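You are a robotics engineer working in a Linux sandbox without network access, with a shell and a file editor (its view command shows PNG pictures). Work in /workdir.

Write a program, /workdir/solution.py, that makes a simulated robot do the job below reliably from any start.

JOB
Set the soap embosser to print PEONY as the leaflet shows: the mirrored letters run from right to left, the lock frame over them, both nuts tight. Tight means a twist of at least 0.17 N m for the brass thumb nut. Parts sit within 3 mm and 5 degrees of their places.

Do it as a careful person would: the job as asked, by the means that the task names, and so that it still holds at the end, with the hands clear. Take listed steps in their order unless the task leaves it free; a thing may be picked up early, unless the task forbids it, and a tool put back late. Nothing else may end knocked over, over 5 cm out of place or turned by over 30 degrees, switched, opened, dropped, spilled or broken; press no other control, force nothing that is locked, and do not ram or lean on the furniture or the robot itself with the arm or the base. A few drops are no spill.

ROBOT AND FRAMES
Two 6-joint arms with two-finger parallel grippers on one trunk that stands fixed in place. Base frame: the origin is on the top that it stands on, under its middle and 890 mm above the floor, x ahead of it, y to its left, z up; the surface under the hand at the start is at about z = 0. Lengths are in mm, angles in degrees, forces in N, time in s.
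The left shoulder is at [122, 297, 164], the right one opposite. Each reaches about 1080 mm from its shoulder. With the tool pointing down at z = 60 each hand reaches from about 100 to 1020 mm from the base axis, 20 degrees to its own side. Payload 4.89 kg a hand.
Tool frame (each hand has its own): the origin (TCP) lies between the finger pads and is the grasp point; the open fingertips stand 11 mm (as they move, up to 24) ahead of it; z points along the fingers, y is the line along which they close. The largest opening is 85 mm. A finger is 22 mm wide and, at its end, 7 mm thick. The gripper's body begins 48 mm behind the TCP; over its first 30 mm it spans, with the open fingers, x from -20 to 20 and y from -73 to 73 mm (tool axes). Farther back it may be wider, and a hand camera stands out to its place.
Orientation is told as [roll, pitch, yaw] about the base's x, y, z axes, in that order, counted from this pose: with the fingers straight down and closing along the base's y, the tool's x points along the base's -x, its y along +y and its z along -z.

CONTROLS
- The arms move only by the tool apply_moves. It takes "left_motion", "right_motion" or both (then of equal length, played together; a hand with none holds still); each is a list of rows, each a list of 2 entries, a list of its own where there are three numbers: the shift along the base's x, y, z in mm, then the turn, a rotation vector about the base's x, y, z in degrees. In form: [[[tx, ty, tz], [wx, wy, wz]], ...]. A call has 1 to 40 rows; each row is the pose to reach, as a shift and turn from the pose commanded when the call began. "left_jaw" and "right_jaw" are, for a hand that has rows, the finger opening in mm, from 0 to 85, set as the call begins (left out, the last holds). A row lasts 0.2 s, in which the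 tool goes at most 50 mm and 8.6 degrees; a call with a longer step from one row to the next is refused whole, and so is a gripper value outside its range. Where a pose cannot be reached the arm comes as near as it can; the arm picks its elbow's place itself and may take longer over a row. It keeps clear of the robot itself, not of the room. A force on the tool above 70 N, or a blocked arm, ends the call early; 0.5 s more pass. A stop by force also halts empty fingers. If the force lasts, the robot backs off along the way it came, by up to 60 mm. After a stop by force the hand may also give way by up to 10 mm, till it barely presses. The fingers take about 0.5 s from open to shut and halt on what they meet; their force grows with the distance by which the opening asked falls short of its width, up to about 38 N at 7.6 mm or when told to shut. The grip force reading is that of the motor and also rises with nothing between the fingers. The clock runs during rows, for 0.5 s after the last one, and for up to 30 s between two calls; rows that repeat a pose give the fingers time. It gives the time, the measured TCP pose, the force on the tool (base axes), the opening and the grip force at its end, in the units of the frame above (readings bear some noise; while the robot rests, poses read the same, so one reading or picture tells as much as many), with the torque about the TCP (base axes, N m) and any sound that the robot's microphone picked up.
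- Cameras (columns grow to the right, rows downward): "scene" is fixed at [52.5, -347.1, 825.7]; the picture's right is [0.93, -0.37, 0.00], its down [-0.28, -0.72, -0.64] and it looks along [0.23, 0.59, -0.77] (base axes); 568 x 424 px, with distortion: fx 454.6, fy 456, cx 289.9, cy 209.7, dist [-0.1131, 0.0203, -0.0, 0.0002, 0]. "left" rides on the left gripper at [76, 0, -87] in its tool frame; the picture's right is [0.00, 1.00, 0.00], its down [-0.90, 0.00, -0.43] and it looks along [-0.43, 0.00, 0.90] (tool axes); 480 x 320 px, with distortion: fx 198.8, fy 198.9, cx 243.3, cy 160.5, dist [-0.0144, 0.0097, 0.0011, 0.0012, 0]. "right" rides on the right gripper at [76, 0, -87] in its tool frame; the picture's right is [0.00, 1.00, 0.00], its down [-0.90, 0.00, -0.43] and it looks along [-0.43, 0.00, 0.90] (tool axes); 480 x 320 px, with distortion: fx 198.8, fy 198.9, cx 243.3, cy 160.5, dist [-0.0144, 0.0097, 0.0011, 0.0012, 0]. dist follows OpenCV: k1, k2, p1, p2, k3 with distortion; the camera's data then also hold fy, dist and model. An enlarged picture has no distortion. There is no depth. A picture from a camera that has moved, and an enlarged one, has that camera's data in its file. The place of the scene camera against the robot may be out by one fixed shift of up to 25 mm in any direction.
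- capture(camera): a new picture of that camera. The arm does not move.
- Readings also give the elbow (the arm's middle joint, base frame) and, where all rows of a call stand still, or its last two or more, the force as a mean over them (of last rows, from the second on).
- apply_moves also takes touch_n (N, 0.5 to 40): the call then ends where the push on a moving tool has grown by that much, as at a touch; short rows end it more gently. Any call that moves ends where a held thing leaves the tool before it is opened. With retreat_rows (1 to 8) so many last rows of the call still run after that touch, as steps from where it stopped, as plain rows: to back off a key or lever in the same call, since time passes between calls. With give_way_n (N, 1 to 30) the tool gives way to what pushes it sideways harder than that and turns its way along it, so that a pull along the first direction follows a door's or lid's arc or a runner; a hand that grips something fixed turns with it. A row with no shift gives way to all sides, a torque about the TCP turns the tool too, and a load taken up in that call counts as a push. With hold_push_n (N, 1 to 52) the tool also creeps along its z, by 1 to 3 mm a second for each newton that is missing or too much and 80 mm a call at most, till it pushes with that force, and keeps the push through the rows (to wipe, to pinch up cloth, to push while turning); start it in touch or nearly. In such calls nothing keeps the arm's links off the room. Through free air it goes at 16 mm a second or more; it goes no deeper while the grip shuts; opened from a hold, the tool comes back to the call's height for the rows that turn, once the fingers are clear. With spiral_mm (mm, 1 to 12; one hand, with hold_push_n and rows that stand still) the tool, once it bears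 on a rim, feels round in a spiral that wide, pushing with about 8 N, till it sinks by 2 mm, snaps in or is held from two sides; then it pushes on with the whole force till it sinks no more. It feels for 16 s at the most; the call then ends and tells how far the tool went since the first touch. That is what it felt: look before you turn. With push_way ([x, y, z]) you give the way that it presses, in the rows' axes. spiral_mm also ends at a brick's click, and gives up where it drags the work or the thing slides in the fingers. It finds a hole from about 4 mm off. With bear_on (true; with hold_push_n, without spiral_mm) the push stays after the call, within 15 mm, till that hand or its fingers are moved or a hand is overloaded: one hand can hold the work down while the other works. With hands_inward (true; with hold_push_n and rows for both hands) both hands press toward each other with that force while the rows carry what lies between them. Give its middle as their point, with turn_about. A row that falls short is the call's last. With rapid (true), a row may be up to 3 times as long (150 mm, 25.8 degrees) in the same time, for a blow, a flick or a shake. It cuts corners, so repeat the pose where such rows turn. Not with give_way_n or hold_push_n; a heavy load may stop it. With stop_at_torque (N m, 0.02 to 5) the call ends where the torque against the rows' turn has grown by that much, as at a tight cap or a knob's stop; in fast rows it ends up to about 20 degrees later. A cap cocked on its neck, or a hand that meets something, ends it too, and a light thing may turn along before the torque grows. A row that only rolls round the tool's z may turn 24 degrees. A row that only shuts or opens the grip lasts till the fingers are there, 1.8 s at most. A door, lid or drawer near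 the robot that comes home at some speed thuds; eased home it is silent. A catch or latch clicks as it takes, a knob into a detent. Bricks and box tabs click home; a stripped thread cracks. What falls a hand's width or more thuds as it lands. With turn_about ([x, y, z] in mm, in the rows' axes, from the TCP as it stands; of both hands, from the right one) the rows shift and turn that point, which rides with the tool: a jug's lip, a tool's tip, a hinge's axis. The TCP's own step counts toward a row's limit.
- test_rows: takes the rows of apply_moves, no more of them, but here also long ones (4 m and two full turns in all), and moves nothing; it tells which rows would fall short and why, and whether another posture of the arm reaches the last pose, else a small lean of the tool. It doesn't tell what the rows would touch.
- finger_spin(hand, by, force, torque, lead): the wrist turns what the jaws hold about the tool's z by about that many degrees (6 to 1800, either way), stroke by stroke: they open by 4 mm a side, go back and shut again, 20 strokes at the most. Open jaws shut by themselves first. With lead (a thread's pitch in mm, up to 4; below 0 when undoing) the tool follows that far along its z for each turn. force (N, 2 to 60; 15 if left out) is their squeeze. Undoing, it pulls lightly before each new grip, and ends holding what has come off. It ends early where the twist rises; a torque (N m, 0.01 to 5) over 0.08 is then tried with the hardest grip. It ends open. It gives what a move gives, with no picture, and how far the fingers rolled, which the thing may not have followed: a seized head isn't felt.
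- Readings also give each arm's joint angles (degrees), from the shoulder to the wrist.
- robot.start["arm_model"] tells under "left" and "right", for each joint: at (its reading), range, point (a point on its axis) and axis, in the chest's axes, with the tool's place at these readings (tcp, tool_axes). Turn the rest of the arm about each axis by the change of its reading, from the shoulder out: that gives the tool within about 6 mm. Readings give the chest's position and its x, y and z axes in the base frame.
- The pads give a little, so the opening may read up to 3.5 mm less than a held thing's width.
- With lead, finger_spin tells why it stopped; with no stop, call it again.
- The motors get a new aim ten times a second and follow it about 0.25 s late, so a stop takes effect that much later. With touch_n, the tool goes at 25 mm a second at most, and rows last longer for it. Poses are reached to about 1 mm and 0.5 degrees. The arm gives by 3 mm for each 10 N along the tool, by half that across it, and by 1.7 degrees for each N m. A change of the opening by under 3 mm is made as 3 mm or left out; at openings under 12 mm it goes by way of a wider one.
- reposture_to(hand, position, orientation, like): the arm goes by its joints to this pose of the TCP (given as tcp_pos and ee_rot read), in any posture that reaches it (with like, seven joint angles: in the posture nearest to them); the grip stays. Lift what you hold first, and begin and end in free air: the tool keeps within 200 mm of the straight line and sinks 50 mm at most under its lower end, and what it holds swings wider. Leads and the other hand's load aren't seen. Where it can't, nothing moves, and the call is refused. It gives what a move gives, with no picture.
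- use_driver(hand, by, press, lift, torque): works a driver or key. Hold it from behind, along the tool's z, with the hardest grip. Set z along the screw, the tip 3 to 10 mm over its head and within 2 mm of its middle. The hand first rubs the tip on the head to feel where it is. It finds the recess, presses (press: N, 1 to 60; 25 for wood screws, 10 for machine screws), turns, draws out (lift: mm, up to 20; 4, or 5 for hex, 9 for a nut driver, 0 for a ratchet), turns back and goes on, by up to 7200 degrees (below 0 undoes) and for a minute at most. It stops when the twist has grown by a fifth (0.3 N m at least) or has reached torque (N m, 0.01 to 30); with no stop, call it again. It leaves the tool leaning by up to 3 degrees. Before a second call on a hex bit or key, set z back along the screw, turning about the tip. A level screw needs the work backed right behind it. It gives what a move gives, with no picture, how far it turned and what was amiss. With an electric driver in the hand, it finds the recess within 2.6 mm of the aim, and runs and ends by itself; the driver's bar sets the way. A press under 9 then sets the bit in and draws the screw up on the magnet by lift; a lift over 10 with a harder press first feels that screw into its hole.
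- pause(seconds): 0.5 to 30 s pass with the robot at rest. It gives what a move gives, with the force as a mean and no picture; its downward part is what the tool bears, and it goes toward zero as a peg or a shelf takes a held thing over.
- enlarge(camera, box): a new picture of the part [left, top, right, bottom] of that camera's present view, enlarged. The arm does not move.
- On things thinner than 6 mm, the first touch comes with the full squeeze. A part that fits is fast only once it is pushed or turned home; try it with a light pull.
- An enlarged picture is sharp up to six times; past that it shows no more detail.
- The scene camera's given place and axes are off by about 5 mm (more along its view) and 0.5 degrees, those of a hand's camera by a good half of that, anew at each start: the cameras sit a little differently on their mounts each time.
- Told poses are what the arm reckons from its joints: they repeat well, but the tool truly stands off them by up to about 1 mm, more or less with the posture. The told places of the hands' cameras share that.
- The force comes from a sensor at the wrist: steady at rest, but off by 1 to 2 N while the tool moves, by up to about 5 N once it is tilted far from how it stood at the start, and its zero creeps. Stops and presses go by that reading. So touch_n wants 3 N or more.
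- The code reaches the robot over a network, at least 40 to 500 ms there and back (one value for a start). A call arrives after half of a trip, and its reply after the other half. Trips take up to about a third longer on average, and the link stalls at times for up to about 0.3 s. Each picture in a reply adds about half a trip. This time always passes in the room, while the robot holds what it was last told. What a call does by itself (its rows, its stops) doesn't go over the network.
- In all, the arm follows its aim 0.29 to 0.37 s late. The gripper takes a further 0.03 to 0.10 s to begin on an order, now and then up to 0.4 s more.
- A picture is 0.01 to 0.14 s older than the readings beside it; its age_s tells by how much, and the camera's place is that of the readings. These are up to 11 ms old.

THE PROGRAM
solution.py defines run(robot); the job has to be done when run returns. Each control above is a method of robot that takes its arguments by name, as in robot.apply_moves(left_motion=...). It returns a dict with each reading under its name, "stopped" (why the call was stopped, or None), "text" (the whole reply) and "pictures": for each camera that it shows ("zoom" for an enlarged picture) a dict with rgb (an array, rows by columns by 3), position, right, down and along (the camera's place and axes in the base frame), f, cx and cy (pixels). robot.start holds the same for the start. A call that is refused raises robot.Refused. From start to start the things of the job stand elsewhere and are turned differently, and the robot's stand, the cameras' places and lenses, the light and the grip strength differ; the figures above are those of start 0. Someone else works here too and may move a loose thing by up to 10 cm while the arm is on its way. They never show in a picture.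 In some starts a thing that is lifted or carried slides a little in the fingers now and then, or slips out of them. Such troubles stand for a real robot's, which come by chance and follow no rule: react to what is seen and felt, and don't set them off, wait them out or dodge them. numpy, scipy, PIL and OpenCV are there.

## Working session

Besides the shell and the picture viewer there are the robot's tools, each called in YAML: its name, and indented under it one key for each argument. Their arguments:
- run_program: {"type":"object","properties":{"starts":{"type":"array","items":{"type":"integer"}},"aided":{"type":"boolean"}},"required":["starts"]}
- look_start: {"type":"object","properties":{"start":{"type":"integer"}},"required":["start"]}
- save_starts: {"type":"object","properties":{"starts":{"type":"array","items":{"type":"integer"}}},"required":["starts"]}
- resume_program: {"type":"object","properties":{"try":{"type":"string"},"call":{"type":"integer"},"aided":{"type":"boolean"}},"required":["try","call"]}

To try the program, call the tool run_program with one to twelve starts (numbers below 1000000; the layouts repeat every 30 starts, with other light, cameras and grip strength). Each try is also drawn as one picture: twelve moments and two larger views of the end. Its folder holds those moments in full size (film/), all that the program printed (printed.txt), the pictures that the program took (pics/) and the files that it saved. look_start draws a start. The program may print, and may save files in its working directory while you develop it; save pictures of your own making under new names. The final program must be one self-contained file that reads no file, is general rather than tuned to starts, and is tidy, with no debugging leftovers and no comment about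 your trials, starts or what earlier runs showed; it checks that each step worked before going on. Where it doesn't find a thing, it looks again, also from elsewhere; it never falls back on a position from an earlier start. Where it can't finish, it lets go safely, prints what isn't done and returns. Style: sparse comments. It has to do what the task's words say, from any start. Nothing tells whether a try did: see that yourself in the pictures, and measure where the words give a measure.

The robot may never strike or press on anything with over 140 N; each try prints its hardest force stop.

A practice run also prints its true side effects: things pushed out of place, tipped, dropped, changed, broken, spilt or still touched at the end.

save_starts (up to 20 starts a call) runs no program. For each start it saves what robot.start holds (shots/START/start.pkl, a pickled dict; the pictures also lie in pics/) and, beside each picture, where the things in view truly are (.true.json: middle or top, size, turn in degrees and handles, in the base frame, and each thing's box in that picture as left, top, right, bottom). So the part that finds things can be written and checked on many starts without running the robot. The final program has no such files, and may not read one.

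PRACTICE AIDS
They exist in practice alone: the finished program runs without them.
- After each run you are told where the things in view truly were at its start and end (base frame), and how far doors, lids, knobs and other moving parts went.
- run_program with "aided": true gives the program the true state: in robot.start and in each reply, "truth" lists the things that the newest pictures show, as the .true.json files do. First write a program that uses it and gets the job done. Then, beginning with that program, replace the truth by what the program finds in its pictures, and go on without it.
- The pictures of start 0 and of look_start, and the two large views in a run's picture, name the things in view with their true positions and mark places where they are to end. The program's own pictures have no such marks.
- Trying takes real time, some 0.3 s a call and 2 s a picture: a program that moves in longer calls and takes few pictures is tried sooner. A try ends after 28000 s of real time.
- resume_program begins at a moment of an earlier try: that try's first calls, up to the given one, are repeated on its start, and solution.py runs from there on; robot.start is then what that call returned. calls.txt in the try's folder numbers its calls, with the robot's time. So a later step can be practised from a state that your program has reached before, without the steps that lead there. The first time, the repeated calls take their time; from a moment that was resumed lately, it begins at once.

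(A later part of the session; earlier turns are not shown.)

```bash
cd /workdir; cat dev/p1_model.py dev/p2_vision.py
```

```text
"""Sets the soap embosser to PEONY: letters into the pockets, lock frame over them, both nuts tight.

Every part is located by fitting its edges to enlarged pictures of the hand cameras. A part's frame has
its origin in the middle of its underside. A hand's frame has z up and the camera on its -x side.
"""
import re
from collections import Counter
from functools import lru_cache
from itertools import product

import cv2
import numpy as np
from numpy.linalg import inv, norm
from scipy.ndimage import gaussian_filter1d, maximum_filter
from scipy.spatial.transform import Rotation

WORD = "PEONY"

BASE_TOP, POCKET_FLOOR, PITCH = 20.0, 14.0, 17.0
STUD_X, STUD_TOP, THREAD = 78.1, 36.3, 1.0
BOARD_TOP, RAIL_TOP = 8.0, 15.0
BLOCK_X, BODY_Y, FOOT_Y = 6.84, 9.56, 13.05
FOOT_TOP, BODY_TOP, LETTER_TOP, STROKE, CAP = 7.0, 24.2, 26.35, 0.94, 0.6
FRAME_TOP, FRAME_SEAT = 8.0, 21.0
NUT_TOP, COLLAR_TOP, NUT_RADIUS = 15.0, 4.5, 12.5
BLOCK_TINT = (0.11, -0.19)

# Strokes of the mirrored letters, in halves of a letter's width and height.
STROKES = {
    "P": [[(1, -1), (1, 1), (-.5, 1), (-1, .7), (-1, .2), (-.5, -.1), (1, -.1)]],
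    "E": [[(-1, 1), (1, 1), (1, -1), (-1, -1)], [(1, 0), (-.5, 0)]],
    "O": [[(.5, 1), (-.5, 1), (-1, .6), (-1, -.6), (-.5, -1), (.5, -1), (1, -.6), (1, .6), (.5, 1)]],
    "N": [[(-1, 1), (-1, -1), (1, 1), (1, -1)]],
    "Y": [[(-1, 1), (0, 0), (1, 1)], [(0, 0), (0, -1)]],
    "T": [[(-1, 1), (1, 1)], [(0, 1), (0, -1)]],
    "L": [[(1, 1), (1, -1), (-1, -1)]],
    "M": [[(-1, -1), (-1, 1), (0, -.1), (1, 1), (1, -1)]],
}
SAME_UPSIDE_DOWN = "ON"


# ---------------------------------------------------------------- geometry

def wrap(angle, period=360):
    return (angle + period / 2) % period - period / 2


def pose(x=0.0, y=0.0, z=0.0, yaw=0.0, pitch=0.0, roll=0.0):
    T = np.eye(4)
    T[:3, :3] = Rotation.from_euler("xyz", [roll, pitch, yaw], degrees=True).as_matrix()
    T[:3, 3] = x, y, z
    return T


def nudge(step):
    T = np.eye(4)
    T[:3, :3] = cv2.Rodrigues(np.radians(step[3:6]))[0]
    T[:3, 3] = step[:3]
    return T


def apply(T, points):
    return np.asarray(points, float) @ T[:3, :3].T + T[:3, 3]


def yaw_of(T):
    return np.degrees(np.arctan2(T[1, 0] - T[0, 1], T[0, 0] + T[1, 1]))


def lean_of(T):
    return np.degrees(np.arcsin(-T[2, 0]))


def apart(A, B):
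    """Distance and angle between two poses."""
    D = inv(A) @ B
    return norm(D[:3, 3]), np.degrees(Rotation.from_matrix(D[:3, :3]).magnitude())


def raised(T, dz):
    return pose(z=dz) @ T


def box(T, low, high):
    return inv(T), np.array(low, float), np.array(high, float)


def hidden(eye, points, boxes):
    """Which points lie behind one of the boxes, seen from the eye."""
    out = np.zeros(points.shape[:-1], bool)
    for into, low, high in boxes:
        start = apply(into, eye)
        ray = apply(into, points) - start + 1e-9
        a, b = (low - start) / ray, (high - start) / ray
        enter, leave = np.minimum(a, b).max(-1), np.maximum(a, b).min(-1)
        out |= (enter < leave) & (enter < 1) & (leave > 0)
    return out


# ---------------------------------------------------------------- edge models
# An edge sample is a row: point, tangent, outward direction, and the sign of the outward
# change of brightness (0 where it may be either).

def line(a, b, outward, sign, step, trim=0.0):
    a, b = np.array(a, float), np.array(b, float)
    length = norm(b - a)
    along = (b - a) / length
    s = np.linspace(trim, length - trim, max(2, int(length / step)))
    return np.c_[a + s[:, None] * along, np.tile([*along, *outward, sign], (len(s), 1))]


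def rectangle(x, z, half_x, half_y, sign, step, trim):
    sides = []
    for k in (-1, 1):
        sides.append(line([x - half_x, k * half_y, z], [x + half_x, k * half_y, z], [0, k, 0], sign, step, trim))
        sides.append(line([x + k * half_x, -half_y, z], [x + k * half_x, half_y, z], [k, 0, 0], sign, step, trim))
    return np.vstack(sides)


def ring(x, z, radius, sign, count):
    a = np.arange(count) * 2 * np.pi / count
    c, s, o = np.cos(a), np.sin(a), np.zeros(count)
    return np.c_[x + radius * c, radius * s, o + z, -s, c, o, c, s, o, o + sign]


def facing(edges, eye):
    return ((eye - edges[:, :3]) * edges[:, 6:9]).sum(1) > 0


def moved(T, edges):
    R = T[:3, :3].T
    return np.c_[apply(T, edges[:, :3]), edges[:, 3:6] @ R, edges[:, 6:9] @ R, edges[:, 9]]


@lru_cache(None)
def strokes(letter):
    paths = [np.array(path) * [4.33, 6.86] for path in STROKES[letter]]
    return [(a, b) for path in paths for a, b in zip(path, path[1:])]


def stroke_distance(letter, xy):
    out = np.inf
    for a, b in strokes(letter):
        s = np.clip((xy - a) @ (b - a) / ((b - a) @ (b - a)), 0, 1)
        out = np.minimum(out, norm(xy - a - s[..., None] * (b - a), axis=-1))
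    return out


@lru_cache(None)
def letter_outline(letter):
    sides = []
    for a, b in strokes(letter):
        along = (b - a) / norm(b - a)
        across = np.array([-along[1], along[0]])
        for n in (across, -across):
            sides.append(line([*(a + STROKE * n), 0], [*(b + STROKE * n), 0], [*n, 0], 1, 0.6, 0.2))
        for end, n in ((a - CAP * along, -along), (b + CAP * along, along)):
            sides.append(line([*(end - 0.4 * across), 0], [*(end + 0.4 * across), 0], [*n, 0], 1, 0.25))
    return np.vstack(sides)


def letter_edges(letter, eye):
    """The outline of the raised letter; it is darker than the block's top."""
    edges = letter_outline(letter).copy()
    if eye[2] < LETTER_TOP + 20:
        return edges[:0]
    edges[:, 2] = np.where(facing(edges, eye), BODY_TOP, LETTER_TOP)
    beside = edges[:, :3] + 0.6 * edges[:, 6:9]
    ray = (eye - beside) / (eye - beside)[:, 2:]
    keep = np.ones(len(edges), bool)
    for z in np.linspace(LETTER_TOP, BODY_TOP, 4):
        xy = (beside + ray * (z - beside[:, 2:]))[:, :2]
        keep &= stroke_distance(letter, xy) > STROKE + 0.4
    inside = ([BLOCK_X, BODY_Y] - abs(xy)).min(1)
    edges[inside < 0, 9] = 0
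    return edges[keep & ((inside > 0.5) | (inside < -0.7))]


BLOCK_BOXES = (([-BLOCK_X, -BODY_Y, FOOT_TOP], [BLOCK_X, BODY_Y, BODY_TOP]),
               ([-BLOCK_X, -FOOT_Y, 0.75], [BLOCK_X, FOOT_Y, FOOT_TOP]))


def block_boxes(T):
    return [box(T, [-BLOCK_X, -BODY_Y, 0], [BLOCK_X, BODY_Y, LETTER_TOP]), box(T, *BLOCK_BOXES[1])]


def block_outline(eye, rounding=0.7):
    """The outline of a block's body and foot against what lies behind them."""
    axes, sides = np.eye(3), []
    for low, high in BLOCK_BOXES:
        middle, half = np.add(high, low) / 2, np.subtract(high, low) / 2
        for a, i, j in ((0, 1, 2), (1, 2, 0), (2, 0, 1)):
            for u, v in ((1, 1), (1, -1), (-1, 1), (-1, -1)):
                core = middle + u * axes[i] * (half[i] - rounding) + v * axes[j] * (half[j] - rounding)
                sight = eye - core
                if (u * sight[i] > 0) == (v * sight[j] > 0):
                    continue
                n = np.cross(axes[a], sight)
                n *= np.sign(u * n[i] + v * n[j]) / norm(n)
                ends = [core + rounding * n + k * half[a] * axes[a] for k in (-1, 1)]
                sides.append(line(*ends, n, 0, 0.7, 1.4))
    edges = np.vstack(sides)
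    beside = edges[:, :3] + 0.7 * edges[:, 6:9]
    own = [box(np.eye(4), *b) for b in BLOCK_BOXES] + [box(np.eye(4), [-6.2, -8.2, 9], [6.2, 8.2, LETTER_TOP])]
    return edges[~hidden(eye, eye + 2 * (beside - eye), own)]


def block_model(letter):
    return lambda eye: np.vstack([letter_edges(letter, eye), block_outline(eye)])


FRAME_EDGES = np.vstack([rectangle(0, FRAME_TOP, 92, 19.7, 0, 2, 2), rectangle(0, FRAME_TOP, 42, 10.7, 1, 1.5, 1.5),
                         ring(-STUD_X, FRAME_TOP, 3.9, 1, 24), ring(STUD_X, FRAME_TOP, 3.9, 1, 24)])
NUT_EDGES = np.vstack([ring(0, NUT_TOP, 11.75, 0, 64), ring(0, NUT_TOP, 3.33, 1, 32)])
BASE_EDGES = rectangle(0, BASE_TOP, 100, 35, 0, 2.5, 3)


def frame_model(eye):
    return FRAME_EDGES


def nut_model(eye):
    return NUT_EDGES


def nut_outline(eye):
    """The rims and flanks of a nut's knurled disc and collar, seen from any side."""
    sides = []
    for low, high, radius in ((COLLAR_TOP, NUT_TOP, 12.0), (0, COLLAR_TOP, 7.3)):
        for z, open_face in ((low, eye[2] < low), (high, eye[2] > high)):
            rim = ring(0, z, radius, 0, int(5 * radius))
            sides.append(rim[facing(rim, eye) | open_face])
        if norm(eye[:2]) > 2 * radius:
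            for k in (-1, 1):
                a = np.arctan2(eye[1], eye[0]) + k * np.arccos(radius / norm(eye[:2]))
                n = np.array([np.cos(a), np.sin(a), 0])
                sides.append(line(radius * n + [0, 0, low], radius * n + [0, 0, high], n, 0, 0.7, 0.7))
    sides += [ring(0, z, 3.33, 1, 24) for z in (0, NUT_TOP) if (eye[2] - z) * (z - 1) > 0.4 * norm(eye) * abs(z - 1)]
    edges = np.vstack(sides)
    own = [box(pose(yaw=a), [-r, -0.41 * r, low], [r, 0.41 * r, high]) for a in (0, 45, 90, 135)
           for low, high, r in ((COLLAR_TOP + 0.2, NUT_TOP - 0.2, 11), (0.2, COLLAR_TOP, 6.6))]
    return edges[~hidden(eye, edges[:, :3], own)]


def frame_boxes(T):
    return [box(T, [-92.5, y, 0], [92.5, y + 10.3, FRAME_TOP]) for y in (-20.4, 10.1)] + \
           [box(T, [x, -20.4, 0], [x + 51, 20.4, FRAME_TOP]) for x in (-92.5, 41.5)]


def nut_boxes(T):
    return [box(T @ pose(yaw=a), [-12.5, -5.5, 0], [12.5, 5.5, NUT_TOP]) for a in (0, 45, 90, 135)]


def pocket(letter):
    return pose(x=(2 - WORD.index(letter)) * PITCH, z=POCKET_FLOOR)


class Assembly:
    """What has been put on the base so far, and how that looks."""

    def __init__(self):
        self.letters, self.frame, self.nuts = [], None, []

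    def boxes(self, T):
        out = [b for c in self.letters for b in block_boxes(T @ pocket(c))]
        out += [] if self.frame is None else frame_boxes(T @ self.frame)
        return out + [b for nut in self.nuts for b in nut_boxes(T @ raised(nut.seat, nut.height))]

    def model(self, eye):
        lower = rectangle(0, 0.4, 100, 35, 0, 5, 3)
        edges = [BASE_EDGES, lower[facing(lower, eye)]] + [ring(k * STUD_X, STUD_TOP, 2.0, 0, 24) for k in (-1, 1)]
        edges += [rectangle(pocket(c)[0, 3], BASE_TOP, 7.97, 14.18, 1, 1.5, 1.0)
                  for c in WORD if c not in self.letters]
        if self.frame is not None:
            edges.append(moved(self.frame, rectangle(0, FRAME_TOP + 0.05, 92, 19.7, 0, 4, 2)))
        edges = np.vstack(edges)
        edges = [edges[~hidden(eye, edges[:, :3], self.boxes(np.eye(4)))]]
        edges += [moved(pocket(c), letter_edges(c, eye - pocket(c)[:3, 3]))[::5] for c in self.letters]
        return np.vstack(edges)

# ---------------------------------------------------------------- vision

def fingertip(gap):
    """How far the fingertips stand below the TCP."""
    return np.interp(gap, [0, 19, 25, 40, 60, 85], [24.3, 24.2, 24.0, 22.7, 19.0, 11.0])


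def finger_boxes(T, gap):
    tip, inner = -fingertip(gap), gap / 2 - 0.9
    out = [box(T, [-22, -75, 38], [22, 75, 120])]
    for side in (T, T @ pose(yaw=180)):
        out += [box(side, [-8.5, inner - 0.4, tip - 0.5], [8.5, inner + 9, tip + 8]),
                box(side, [-11.5, inner - 0.4, tip + 6], [11.5, inner + 10, 40]),
                box(side, [-14, inner + 3, tip + 11], [14, inner + 21, 40]),
                box(side, [-20, inner + 3, 12], [20, 75, 40])]
    return out


class View:
    """An enlarged picture. The lens corrections are: shift, turn, focal length and centre (both in %)."""

    def __init__(self, picture, lens, blockers, grey=0.0):
        self.rgb = picture["rgb"].astype(np.float32)
        self.told = np.eye(4)
        axes = np.array([picture["right"], picture["down"], picture["along"]]).T
        self.told[:3, :3] = Rotation.from_matrix(axes).as_matrix()
        self.told[:3, 3] = picture["position"]
        self.f = picture["f"]
        self.centre = np.array([picture["cx"], picture["cy"]]) - 0.5
        self.lens, self.blockers, self.grey = lens, blockers, grey

    @property
    def eye(self):
        return apply(self.told, self.lens[:3])

    def project(self, points, lens=None):
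        lens = self.lens if lens is None else lens
        q = apply(inv(self.told @ nudge(lens)), points)
        return self.centre + self.f * ((1 + lens[6] / 100) * q[..., :2] / np.maximum(q[..., 2:], 1) + lens[7:] / 100)

    def sees(self, points, margin=3):
        uv = self.project(points)
        inside = ((uv >= margin) & (uv < np.array(self.rgb.shape[1::-1]) - margin)).all(-1)
        return inside & ~hidden(self.eye, points, self.blockers)

    def sample(self, uv):
        uv = uv.astype(np.float32)
        return cv2.remap(self.rgb, uv[..., 0], uv[..., 1], cv2.INTER_LINEAR, borderMode=cv2.BORDER_REPLICATE)

    def flatten(self, T, half_x, half_y, res):
        """The picture laid onto the xy plane of T (columns along x): colours, points, and what is in view."""
        x, y = np.meshgrid(*[np.arange(-int(h / res), int(h / res) + 1) * res for h in (half_x, half_y)])
        points = apply(T, np.dstack([x, y, 0 * x]))
        blur = 0.4 * res * self.f / norm(T[:3, 3] - self.eye)
        uv = self.project(points).astype(np.float32)
        rgb = cv2.GaussianBlur(self.rgb, (0, 0), blur) if blur > 0.6 else self.rgb
        flat = cv2.remap(rgb, uv[..., 0], uv[..., 1], cv2.INTER_LINEAR, borderMode=cv2.BORDER_REPLICATE)
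        return flat, points, self.sees(points)

    def tint(self, T, half_x, half_y):
        """The logarithms of red and blue against green in an area, less those of the base's grey."""
        colour = np.log(np.median(self.flatten(T, half_x, half_y, 1.0)[0], axis=(0, 1)) + 3)
        return colour[[0, 2]] - colour[1] - self.grey

    def trace(self, model, T, reach):
        """For each visible sample of the model, the strongest edge within reach (mm) across it."""
        local = model(apply(inv(T), self.eye))
        local = local[self.sees(apply(T, local[:, :3]))]
        if len(local) == 0:
            return None
        edges = moved(T, local)
        uv = self.project(edges[:, :3])
        along = self.project(edges[:, :3] + 0.1 * edges[:, 3:6]) - uv
        along /= norm(along, axis=1)[:, None] + 1e-9
        across = np.c_[-along[:, 1], along[:, 0]]
        outward = self.project(edges[:, :3] + 0.1 * edges[:, 6:9]) - uv
        across *= np.where((outward * across).sum(1) < 0, -1, 1)[:, None]
        scale = self.f / norm(edges[:, :3] - self.eye, axis=1)
        width = np.maximum(reach * scale, 1.5)[:, None]
        s = np.arange(-np.ceil(width.max()) - 3, np.ceil(width.max()) + 3.1, 0.5)
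        profile = sum(self.sample(uv[:, None] + s[None, :, None] * across[:, None] + k * along[:, None])
                      for k in (-1.5, 0, 1.5)) / 3
        slope = 2 * gaussian_filter1d(profile, 1.8, axis=1, order=1)
        sign = local[:, 9:]
        strength = np.where(sign == 0, norm(slope, axis=2) / 3 ** 0.5, sign * slope.mean(2))
        peak = (strength >= np.roll(strength, 1, 1)) & (strength > np.roll(strength, -1, 1)) & (abs(s) <= width)
        merit = np.where(peak, np.sqrt(np.maximum(strength, 0)) * np.exp(-0.5 * (s / width) ** 2), 0)
        k, rows = merit.argmax(1).clip(1, len(s) - 2), np.arange(len(uv))
        a, b, c = strength[rows, k - 1], strength[rows, k], strength[rows, k + 1]
        offset = s[k] + 0.25 * np.clip((a - c) / (a - 2 * b + c - 1e-9), -1, 1)
        found = (merit.max(1) > 0) & (b > 0.8 + 0.012 * profile[rows, k].mean(1))
        return Trace(self, local[:, :3], uv + offset[:, None] * across, across, 0.3 + 0.05 * scale, scale, found)


class Trace:
    """Edges found in one view, each paired with its point of the model."""

    def __init__(self, view, points, uv, across, noise, scale, found):
        self.view, self.directions = view, across.T @ across
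        self.points, self.uv, self.across = points[found], uv[found], across[found]
        self.noise, self.scale = noise[found], scale[found]

    def misses(self, T, lens=None):
        return ((self.view.project(apply(T, self.points), lens) - self.uv) * self.across).sum(1) / self.noise


def adjust(misses, x, sigma, spread):
    """Robust least squares on the misses, with the prior x = 0 +- sigma."""
    for _ in range(4):
        r = misses(x)
        J = np.array([misses(x + 1e-3 * e) - r for e in np.eye(len(x))]).T / 1e-3
        w = 0.15 / (1 + (r / spread) ** 2)
        x = x - np.linalg.solve(J.T @ (w[:, None] * J) + np.diag(sigma ** -2), J.T @ (w * r) + x / sigma ** 2)
    return x


def support(traces, T):
    """The share of the visible model that has an edge where it belongs, in the direction where that is least."""
    shares = []
    for t in traces:
        good = t.across[abs(t.misses(T)) * t.noise < 0.6 + 0.25 * t.scale]
        shares.append(np.linalg.eigvals(np.linalg.solve(t.directions + 2 * np.eye(2), good.T @ good)).real.min())
    return np.mean(shares)


def fit(views, model, start, sigma, reaches=(2.0, 1.0, 0.5, 0.3)):
    """The pose near start (+- sigma, in its own axes) at which the model fits the views, and its support."""
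    x, sigma = np.zeros(6), np.array(sigma, float)
    for reach in reaches:
        traces = [t for t in (v.trace(model, start @ nudge(x), reach) for v in views) if t]
        if sum(len(t.uv) for t in traces) < 12:
            return start, 0.0
        spread = np.concatenate([np.maximum(1, 0.35 * reach * t.scale / t.noise) for t in traces])
        x = adjust(lambda y: np.concatenate([t.misses(start @ nudge(y)) for t in traces]), x, sigma, spread)
    return start @ nudge(x), support(traces, start @ nudge(x))


def best(fits):
    return max(fits, key=lambda f: f[1])


def fit_base(view, model, guess, sigma):
    """The base has many parallel edges, so the fit is begun from several places."""
    rough, _ = fit([view], model, guess, sigma, (6, 3, 1.5))
    starts = [rough @ pose(x=x) for x in (0, -PITCH, PITCH)] + [guess]
    found = best(fit([view], model, T, sigma, (2, 1.2, 0.7, 0.4)) for T in starts)
    if found[1] < 0.55:
        starts = [guess @ pose(x, y) for x in (-6, 0, 6) for y in (-6, 0, 6)]
        found = best([found] + [fit([view], model, T, sigma, (3, 1.5, 0.8, 0.4)) for T in starts])
    return found


def calibrate(views, model, start):
    """The camera's corrections and the base's pose, from views of the base at several turns and heights."""
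    sigma = np.array([5, 5, 0.01, 0.05, 0.05, 3, 3, 3, 5, 0.5, 0.5, 0.5, 1.0, 0.5, 0.5])
    x = np.r_[np.zeros(6), views[0].lens]
    poses = [fit_base(v, model, start, (5, 5, 6, 0.3, 0.3, 2))[0] for v in views]
    for reach in (1.5, 1.5, 0.8, 0.5, 0.3):
        traces = [t for t in (v.trace(model, T, reach) for v, T in zip(views, poses)) if t]
        if len(traces) < len(views):
            return views[0].lens, start, 0.0
        spread = np.concatenate([np.maximum(1, reach * t.scale / t.noise / 2) for t in traces])
        for factor in (5, 1):
            x = adjust(lambda y: np.concatenate([t.misses(start @ nudge(y), y[6:]) for t in traces]),
                       x, sigma, factor * spread)
        poses = [start @ nudge(x)] * len(views)
        for v in views:
            v.lens = x[6:]
    return x[6:], poses[0], support(traces, poses[0])


def peaks(score, size, count, least):
    rows, cols = np.nonzero((score == maximum_filter(score, size)) & (score > least))
    order = np.argsort(-score[rows, cols])[:count]
    return list(zip(rows[order], cols[order]))


def edge_field(view, T, half, res, floor):
    """Edges on the xy plane of T as complex numbers of length up to 1 and twice their angle; and the points."""
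    flat, points, seen = view.flatten(T, *half, res)
    flat = cv2.GaussianBlur(flat, (0, 0), 0.7)
    gradient = cv2.Sobel(flat, cv2.CV_32F, 1, 0) / 8 + 1j * cv2.Sobel(flat, cv2.CV_32F, 0, 1) / 8
    field = (gradient ** 2).mean(2) / ((abs(gradient) ** 2).mean(2) + (1.5 + floor * flat.mean(2)) ** 2)
    return (field * cv2.erode(seen.astype(np.uint8), np.ones((3, 3)))).astype(np.complex64), points


def search(view, edges, centre, half, res, yaws, count=3):
    """Likely poses of a level part: its edges, all at one height, matched by direction over an area."""
    top = np.median(edges[:, 2])
    edges = edges[abs(edges[:, 2] - top) < 1]
    field, points = edge_field(view, raised(pose(*centre), top), half, res, 0.02)
    weight = 1 / ((edges[:, 6:8] @ edges[:, 6:8].T) ** 2).sum(1) / 2
    radius = int(norm(edges[:, :2], axis=1).max() / res) + 2
    top_score, top_yaw = np.full(field.shape, -1.0), np.zeros(field.shape)
    for yaw in yaws:
        turned = moved(pose(yaw=yaw), edges)
        kernel = np.zeros((2 * radius + 1,) * 2, np.complex64)
        cols, rows = (np.round(turned[:, :2] / res).astype(int) + radius).T
        np.add.at(kernel, (rows, cols), weight * (turned[:, 6] + 1j * turned[:, 7]) ** 2)
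        score = sum(cv2.filter2D(part(field).copy(), -1, part(kernel).copy(), borderType=cv2.BORDER_CONSTANT)
                    for part in (np.real, np.imag))
        top_yaw[score > top_score] = yaw
        top_score = np.maximum(top_score, score)
    return [pose(*points[p][:2], centre[2], top_yaw[p]) for p in peaks(top_score, int(12 / res), count, 0.1)]


def ink(rgb):
    """Two measures of a letter's paint: dark, and purple."""
    r, g, b = np.moveaxis(rgb, -1, 0)
    return [-g, (r + b - 2 * g) / (r + g + b + 30)]


def paint_share(view, T, half_x, half_y):
    return (ink(view.flatten(T, half_x, half_y, 0.5)[0])[1] > 0.16).mean()


def brass(rgb):
    return ((rgb[..., 1] - rgb[..., 2]) / (rgb.sum(-1) + 30) > 0.14).astype(np.float32)


@lru_cache(None)
def letter_template(letter):
    xy = np.dstack(np.meshgrid(np.arange(-12, 13) * 0.5, np.arange(-18, 19) * 0.5))
    return np.clip((STROKE + 0.7 - stroke_distance(letter, xy)) / 1.0, 0, 1).astype(np.float32)


def read_letter(view, centre):
    """The letter that shows best on an upright block near centre: (score, letter, pose)."""
    flat, _, _ = view.flatten(raised(pose(*centre), (BODY_TOP + LETTER_TOP) / 2), 20, 20, 0.5)
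    channels, found = np.dstack(ink(flat)), (-1.0, None, None)
    for yaw in range(0, 360, 6):
        R = pose(yaw=yaw)[:2, :2]
        turned = cv2.warpAffine(channels, np.c_[R, 40 - R @ [22, 28]], (45, 57), None,
                                cv2.INTER_LINEAR | cv2.WARP_INVERSE_MAP)
        for letter in STROKES:
            score = sum(cv2.matchTemplate(turned[..., k].copy(), letter_template(letter), cv2.TM_CCOEFF_NORMED)
                        for k in (0, 1)) / 2
            _, top, _, at = cv2.minMaxLoc(score)
            if top > found[0]:
                found = top, letter, pose(*centre, yaw) @ pose(*(np.array(at) - 10) * 0.5)
    return found


def spot_letters(view, centre, half):
    """All upright blocks in an area: a list of (score, letter, pose)."""
    flat, points, seen = view.flatten(raised(pose(*centre), BODY_TOP), *half, 0.7)
    dark, purple = ink(cv2.GaussianBlur(flat, (0, 0), 0.7))
    disc = cv2.getStructuringElement(cv2.MORPH_ELLIPSE, (9, 9))
    pale = cv2.morphologyEx(-dark, cv2.MORPH_CLOSE, disc)
    lines = (pale + dark) / (pale + 20) * cv2.morphologyEx(purple, cv2.MORPH_TOPHAT, disc) * seen
    score = cv2.GaussianBlur(lines, (0, 0), 7)
    found = [read_letter(view, [*points[p][:2], centre[2]]) for p in peaks(score, 15, 20, 0.1 * score.max())]
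    return sorted([f for f in found if f[0] > 0.55], key=lambda f: -f[0])


def spot_things(view, centre, half):
    """Places with edges in all directions, as a small thing has, other than upright blocks."""
    field, points = edge_field(view, raised(pose(*centre), 10), half, 1.0, 0.04)
    total, a, b = (cv2.GaussianBlur(part(field).copy(), (0, 0), 11) for part in (np.abs, np.real, np.imag))
    upright = [c for score, _, T in spot_letters(view, centre, half) if score > 0.72 for c in block_boxes(T)]
    places = [points[p] for p in peaks(total - np.hypot(a, b), 17, 16, 0.09)]
    return [pose(*p[:2], centre[2]) for p in places if not hidden(view.eye, 2 * p[None] - view.eye, upright)[0]]


def clutter(view, centre, half, res):
    """A map of the edges in an area, and its points. What is out of view counts half."""
    flat, points, seen = view.flatten(pose(*centre), *half, res)
    flat = cv2.GaussianBlur(flat, (0, 0), 0.7)
    slope = norm(np.dstack(np.gradient(flat, axis=(0, 1))), axis=2) / (flat.mean(2) + 20)
    return np.where(seen, np.clip(slope / 0.1 - 0.5, 0, 1), 0.5), points
```

```bash
cd /workdir; cat dev/p3_hand.py; cat dev/p5_debug.py; cat dev/x_drop.py
```

```text
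# ---------------------------------------------------------------- motion

WRIST_RANGE, WRIST_OFFSET = 162, 134
NEAREST, ROOMY, FARTHEST, WRIST_HEIGHT = 248, 275, 900, 220


class Trouble(Exception):
    """A step did not work out."""


class Missing(Trouble):
    """A whole search came to nothing."""


class Hand:
    """One arm. A place is x, y, z, yaw, pitch, roll, with the yaw counted on as the wrist turns."""

    def __init__(self, robot, side, readings):
        self.robot, self.side, self.readings = robot, side, readings
        self.sign = 1 if side == "left" else -1
        self.axis = np.add(robot.start["arm_model"][side]["point"][0], robot.start["chest position"])[:2]
        self.lens, self.grey, self.calibrated, self.parked = np.zeros(9), np.zeros(2), False, False
        self.part, self.held = None, None
        self.whole = View(robot.start["pictures"][side], self.lens, [])
        self.camera = inv(self.T) @ self.whole.told

    def call(self, control, **arguments):
        reply = getattr(self.robot, control)(**arguments)
        self.readings.update(reply)
        return reply

    def reading(self, name):
        return self.readings[f"{self.side}_{name}"]

    @property
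    def gap(self):
        return self.reading("finger_gap")

    @property
    def place(self):
        roll, pitch, yaw = self.reading("ee_rot")
        joints = self.reading("joint angles")
        turned = self.sign * (joints[6] - joints[0])
        return np.r_[self.reading("tcp_pos"), turned + wrap(yaw - turned), pitch, roll]

    @property
    def T(self):
        return pose(*self.place)

    def easy_yaw(self, xy):
        """The yaw at which the wrist is in the middle of its range."""
        x, y = xy - self.axis
        return np.degrees(np.arctan2(y, x) + self.sign * np.arcsin(min(1, WRIST_OFFSET / np.hypot(x, y))))

    def place_of(self, T):
        roll, pitch, yaw = Rotation.from_matrix(T[:3, :3]).as_euler("xyz", degrees=True)
        easy = self.easy_yaw(T[:2, 3])
        return np.r_[T[:3, 3], easy + wrap(yaw - easy), pitch, roll]

    def strain(self, T):
        """How awkward a pose is; over 100 where it is out of range."""
        twist = abs(wrap(yaw_of(T) - self.easy_yaw(T[:2, 3])))
        distance = norm(apply(T, [0, 0, WRIST_HEIGHT])[:2] - self.axis)
        out = twist > WRIST_RANGE or not NEAREST < distance < FARTHEST
        overhang = max(0, apply(T, [[-95, 0, 0], [0, -70, 0], [0, 70, 0]])[:, 0].max() - 410)
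        stretch = max(0, distance - 750, ROOMY - distance)
        return 100 * out + (twist / WRIST_RANGE) ** 4 + overhang / 20 + stretch / 100

    def path(self, goals, step, turn, ease=False):
        """Places through the goals, bent outward where the wrist would come too near the shoulder."""
        places = [self.place]
        for goal in map(self.place_of, goals):
            fine = np.linspace(places[-1], goal, 50)
            up = Rotation.from_euler("ZYX", fine[:, 3:], degrees=True).apply([0, 0, WRIST_HEIGHT])
            out = (fine[:, :3] + up)[:, :2] - self.axis
            distance = norm(out, axis=1)
            fine[:, :2] += out * np.maximum(0, min(*distance[[0, -1]], ROOMY) / distance - 1)[:, None]
            steps = np.diff(fine, axis=0, prepend=fine[:1])
            length = np.maximum(norm(steps[:, :3], axis=1) / step, norm(steps[:, 3:], axis=1) / turn).cumsum()
            s = np.linspace(0, 1, int(length[-1] * (1.5 if ease else 1)) + 2)[1:]
            at = length[-1] * (3 * s ** 2 - 2 * s ** 3 if ease else s)
            places += list(np.transpose([np.interp(at, length, column) for column in fine.T]))
        return places[1:]

    def rows(self, places):
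        T = self.T
        turns = [Rotation.from_matrix(pose(*p)[:3, :3] @ T[:3, :3].T).as_rotvec(degrees=True) for p in places]
        return {f"{self.side}_motion": [[(p[:3] - T[:3, 3]).tolist(), w.tolist()] for p, w in zip(places, turns)]}

    def reaches(self, *goals):
        try:
            return "would fall short" not in self.robot.test_rows(**self.rows(self.path(goals, 250, 70)))["text"]
        except self.robot.Refused:
            return False

    def play(self, places, jaw=None, **options):
        """Moves through the places; tells whether something stopped the move."""
        if jaw is not None:
            options[f"{self.side}_jaw"] = jaw
        self.parked = False
        for first in range(0, len(places), 40):
            batch = places[first:first + 40]
            stopped = self.call("apply_moves", **self.rows(batch), **options)["stopped"]
            if self.part and self.gap < self.part.width / 2:
                self.part = None
                raise Trouble("it slipped out of the fingers")
            if stopped or norm(self.place[:3] - batch[-1][:3]) > 8:
                return True
        return False

    def move(self, *goals, jaw=None):
        if self.play(self.path(goals, 42, 7.5, ease=True), jaw):
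            raise Trouble(f"the {self.side} arm did not get there: {self.readings['stopped']}")

    def feel(self, goal, step, force=5.0):
        """Moves slowly; tells whether it touched something."""
        return self.play(self.path([goal], step, 1.0), touch_n=force)

    def grip(self, jaw):
        self.play([self.place] * 4, jaw)

    def rise(self, height):
        if self.place[2] < height - 2:
            self.move(raised(self.T, height - self.place[2]))

    def lift(self, height):
        """Raises the held part's underside to that height."""
        self.rise(self.place[2] + height - (self.T @ self.held)[2, 3])

    def travel(self, goal, height, jaw=None):
        """Goes to goal, never across lower than height."""
        self.rise(height)
        self.move(raised(goal, max(0, height - goal[2, 3])), *([goal] if goal[2, 3] < height else []), jaw=jaw)

    def square_up(self, goal, slack):
        """Turns too small for the wrist to follow are made by turning away and back."""
        for _ in range(3):
            miss = wrap(yaw_of(goal) - yaw_of(self.T))
            if abs(miss) < slack:
                break
            if abs(miss) < 1.2:
                self.move(self.T @ pose(yaw=-np.sign(miss) * 1.5))
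            self.move(goal)

    def park(self):
        if not self.parked:
            self.rise(120)
            if self.sign * self.place[1] < -100:
                self.move(pose(min(self.place[0], 360), -100 * self.sign, *self.place[2:4]))
            x, y, z = self.place[:3]
            self.move(pose(min(x, 360), y, max(z, 340), self.place[3]) if x < 400 else pose(x, y, max(z, 340)),
                      pose(400, self.sign * 286, 400), pose(330, self.sign * 250, 640))
            self.parked = True

    def look(self, T, half_x, half_y, top=0.0):
        """An enlarged picture of the box of that size standing on T."""
        corners = [[x * half_x, y * half_y, z] for x in (-1, 1) for y in (-1, 1) for z in (0, top)]
        q = apply(inv(self.T @ self.camera @ nudge(self.lens)), apply(T, corners))
        size = np.array(self.whole.rgb.shape[1::-1])
        uv = np.clip(self.whole.centre + self.whole.f * q[:, :2] / np.maximum(q[:, 2:], 1), 0, size)
        half = size / 2 * np.clip((np.ptp(uv, axis=0) / size).max(), 1 / 6, 1)
        middle = np.clip((uv.min(0) + uv.max(0)) / 2, half, size - half)
        area = np.r_[middle - half, middle + half].round().astype(int).tolist()
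        picture = self.call("enlarge", camera=self.side, box=area)["pictures"]["zoom"]
        return View(picture, self.lens, finger_boxes(self.T, self.gap), self.grey)


# ---- development only
import pickle, time, traceback
np.set_printoptions(precision=2, suppress=True, linewidth=200)
_log = open('log.txt', 'w'); _n = [0]; _calls = [0]; _t = [0]; _truth = {}
def _fmt(a):
    if isinstance(a, np.ndarray) and a.shape == (4, 4):
        e = Rotation.from_matrix(a[:3, :3]).as_euler('xyz', degrees=True)
        return '<%.2f %.2f %.2f | %.2f %.2f %.2f>' % (*a[:3, 3], *e[::-1])
    if isinstance(a, (float, np.floating)): return '%.2f' % a
    return str(a)
def log(*a): print('[%d %.0fs p%d]' % (_calls[0], _t[0], _n[0]), *map(_fmt, a), file=_log, flush=True)
def show(v, model, T):
    local = model(apply(inv(T), v.eye)); P = apply(T, local[:, :3])
    v.rec['marks'] = (v.project(P), v.sees(P)); v.rec['fit'] = T; v.rec['blockers'] = v.blockers
    pickle.dump(v.rec, open('%03d.pkl' % v.rec['n'], 'wb'))
def state(j): log('STATE', dict(grey=[h.grey.round(3).tolist() for h in j.hands], lens=[h.lens.round(3).tolist() for h in j.hands], axis=[h.axis.round(1).tolist() for h in j.hands], parked=[h.parked for h in j.hands], hand=j.hands.index(j.hand), base=[*j.base[:2, 3].round(2).tolist(), 0, round(float(yaw_of(j.base)), 2)]))
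def resumed(robot, S, letters=WORD, framed=False, nuts=0):
    class R:
        def __getattr__(s, k): return getattr(robot, k)
    r = R(); r.start = dict(robot.start)
    pics = {}
    for side in ('right', 'left'):
        rep = robot.capture(camera=side); pics[side] = rep['pictures'][side]; r.start.update(rep)
    r.start.update(robot.pause(seconds=0.5))
    r.start['pictures'] = pics; r.start['chest position'] = [0, 0, 0]
    r.start['arm_model'] = {side: {'point': [[*a, 0]]} for side, a in zip(('right', 'left'), S['axis'])}
    j = Job(r)
    for h, l, p in zip(j.hands, S['lens'], S['parked']): h.lens, h.parked, h.calibrated = np.array(l), p, True
    for h, g in zip(j.hands, S.get('grey', [[-0.04, 0.04]] * 2)): h.grey = np.array(g)
    j.hand = j.hands[S['hand']]; j.base = pose(*S['base']); j.built.letters = list(letters); j.built.frame = pose(z=FRAME_SEAT) if framed else None; j.built.nuts = j.nuts[:nuts]
    return j
_look = Hand.look
def _look2(self, *a, **k):
    v = _look(self, *a, **k); _n[0] += 1
    v.rec = dict(self.readings['pictures']['zoom'], n=_n[0], hand=self.side, T=self.T, gap=self.gap, lens=self.lens, grey=self.grey, blockers=v.blockers,
                 held=self.held if self.part else None, truth=self.readings.get('truth'), asked=a)
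    pickle.dump(v.rec, open('%03d.pkl' % _n[0], 'wb'))
    if self.part and v.rec['truth']:
        for t in v.rec['truth']:
            if ('block' in t['name'] or 'nut' in t['name'] or t['name'] == 'lock frame') and norm(np.array(t['centre']) - self.place[:3]) < 42:
                log('   truth in hand', t['name'], apply(inv(self.T), t['centre']).round(1), 'yaw', round(wrap(t['yaw'] - self.place[3], 180)), 'tilt', t.get('tilt'))
    return v
Hand.look = _look2
_call = Hand.call
def _call2(self, control, **k):
    r = _call(self, control, **k); _calls[0] += 1; _t[0] = r.get('t', _t[0])
    if r.get('stopped') and 'as much as was asked' not in r['stopped'] and 'it sank' not in r['stopped']: log('STOPPED', control, r['stopped'], self.T, self.gap)
    for line_ in r['text'].split('\n'):
        if 'sound' in line_.lower() or 'heard' in line_.lower(): log('SOUND', line_)
    return r
Hand.call = _call2
_trouble = Trouble.__init__
def _trouble2(self, *a):
    _trouble(self, *a); log('TROUBLE', *a)
Trouble.__init__ = _trouble2
_run = run
def run(robot):
    try: _run(robot)
    except Exception:
        log(traceback.format_exc()); print(traceback.format_exc()[-600:])
    log('end, cpu', time.process_time())
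_carry=Job.carry; _dropped=set()
def _carry2(self, hand):
    part=hand.part
    rng=np.random.default_rng(int(abs(self.base[0,3])//3)+7*len(_dropped))
    if part.name not in _dropped:
        _dropped.add(part.name)
        if rng.random()<(1 if isinstance(part,(Frame,Nut)) else 0.5):
            seat=self.base@part.seat; goal=raised(seat,CARRY_Z-seat[2,3])@inv(hand.held)
            stops=[pose(x=min(0, 290 - T[0, 3])) @ T for T in (hand.T, goal)] if part.half[0]>50 else []
            places=hand.path([*stops,goal],42,7.5,True); k=min(int(rng.integers(0,12)),len(places)//2)
            if k: hand.play(places[:k])
            log('DROP',part.name,k,inv(self.base)@hand.T@hand.held); at=hand.place[:2]
            hand.part=None; hand.play(places[k:k+3],jaw=part.opening); v=hand.look(pose(*hand.place[:2]),120,120)
            for t in v.rec['truth'] or []:
                if norm(np.array(t['centre'][:2])-at)<70 and part.name[:8].lower().replace('nut at t','nut') in t['name']: log('   TRUTH',t['name'],t['centre'],t.get('tilt'),t.get('foot_top_z'))
            raise Trouble('dropped on purpose')
    return _carry(self,hand)
Job.carry=_carry2
```

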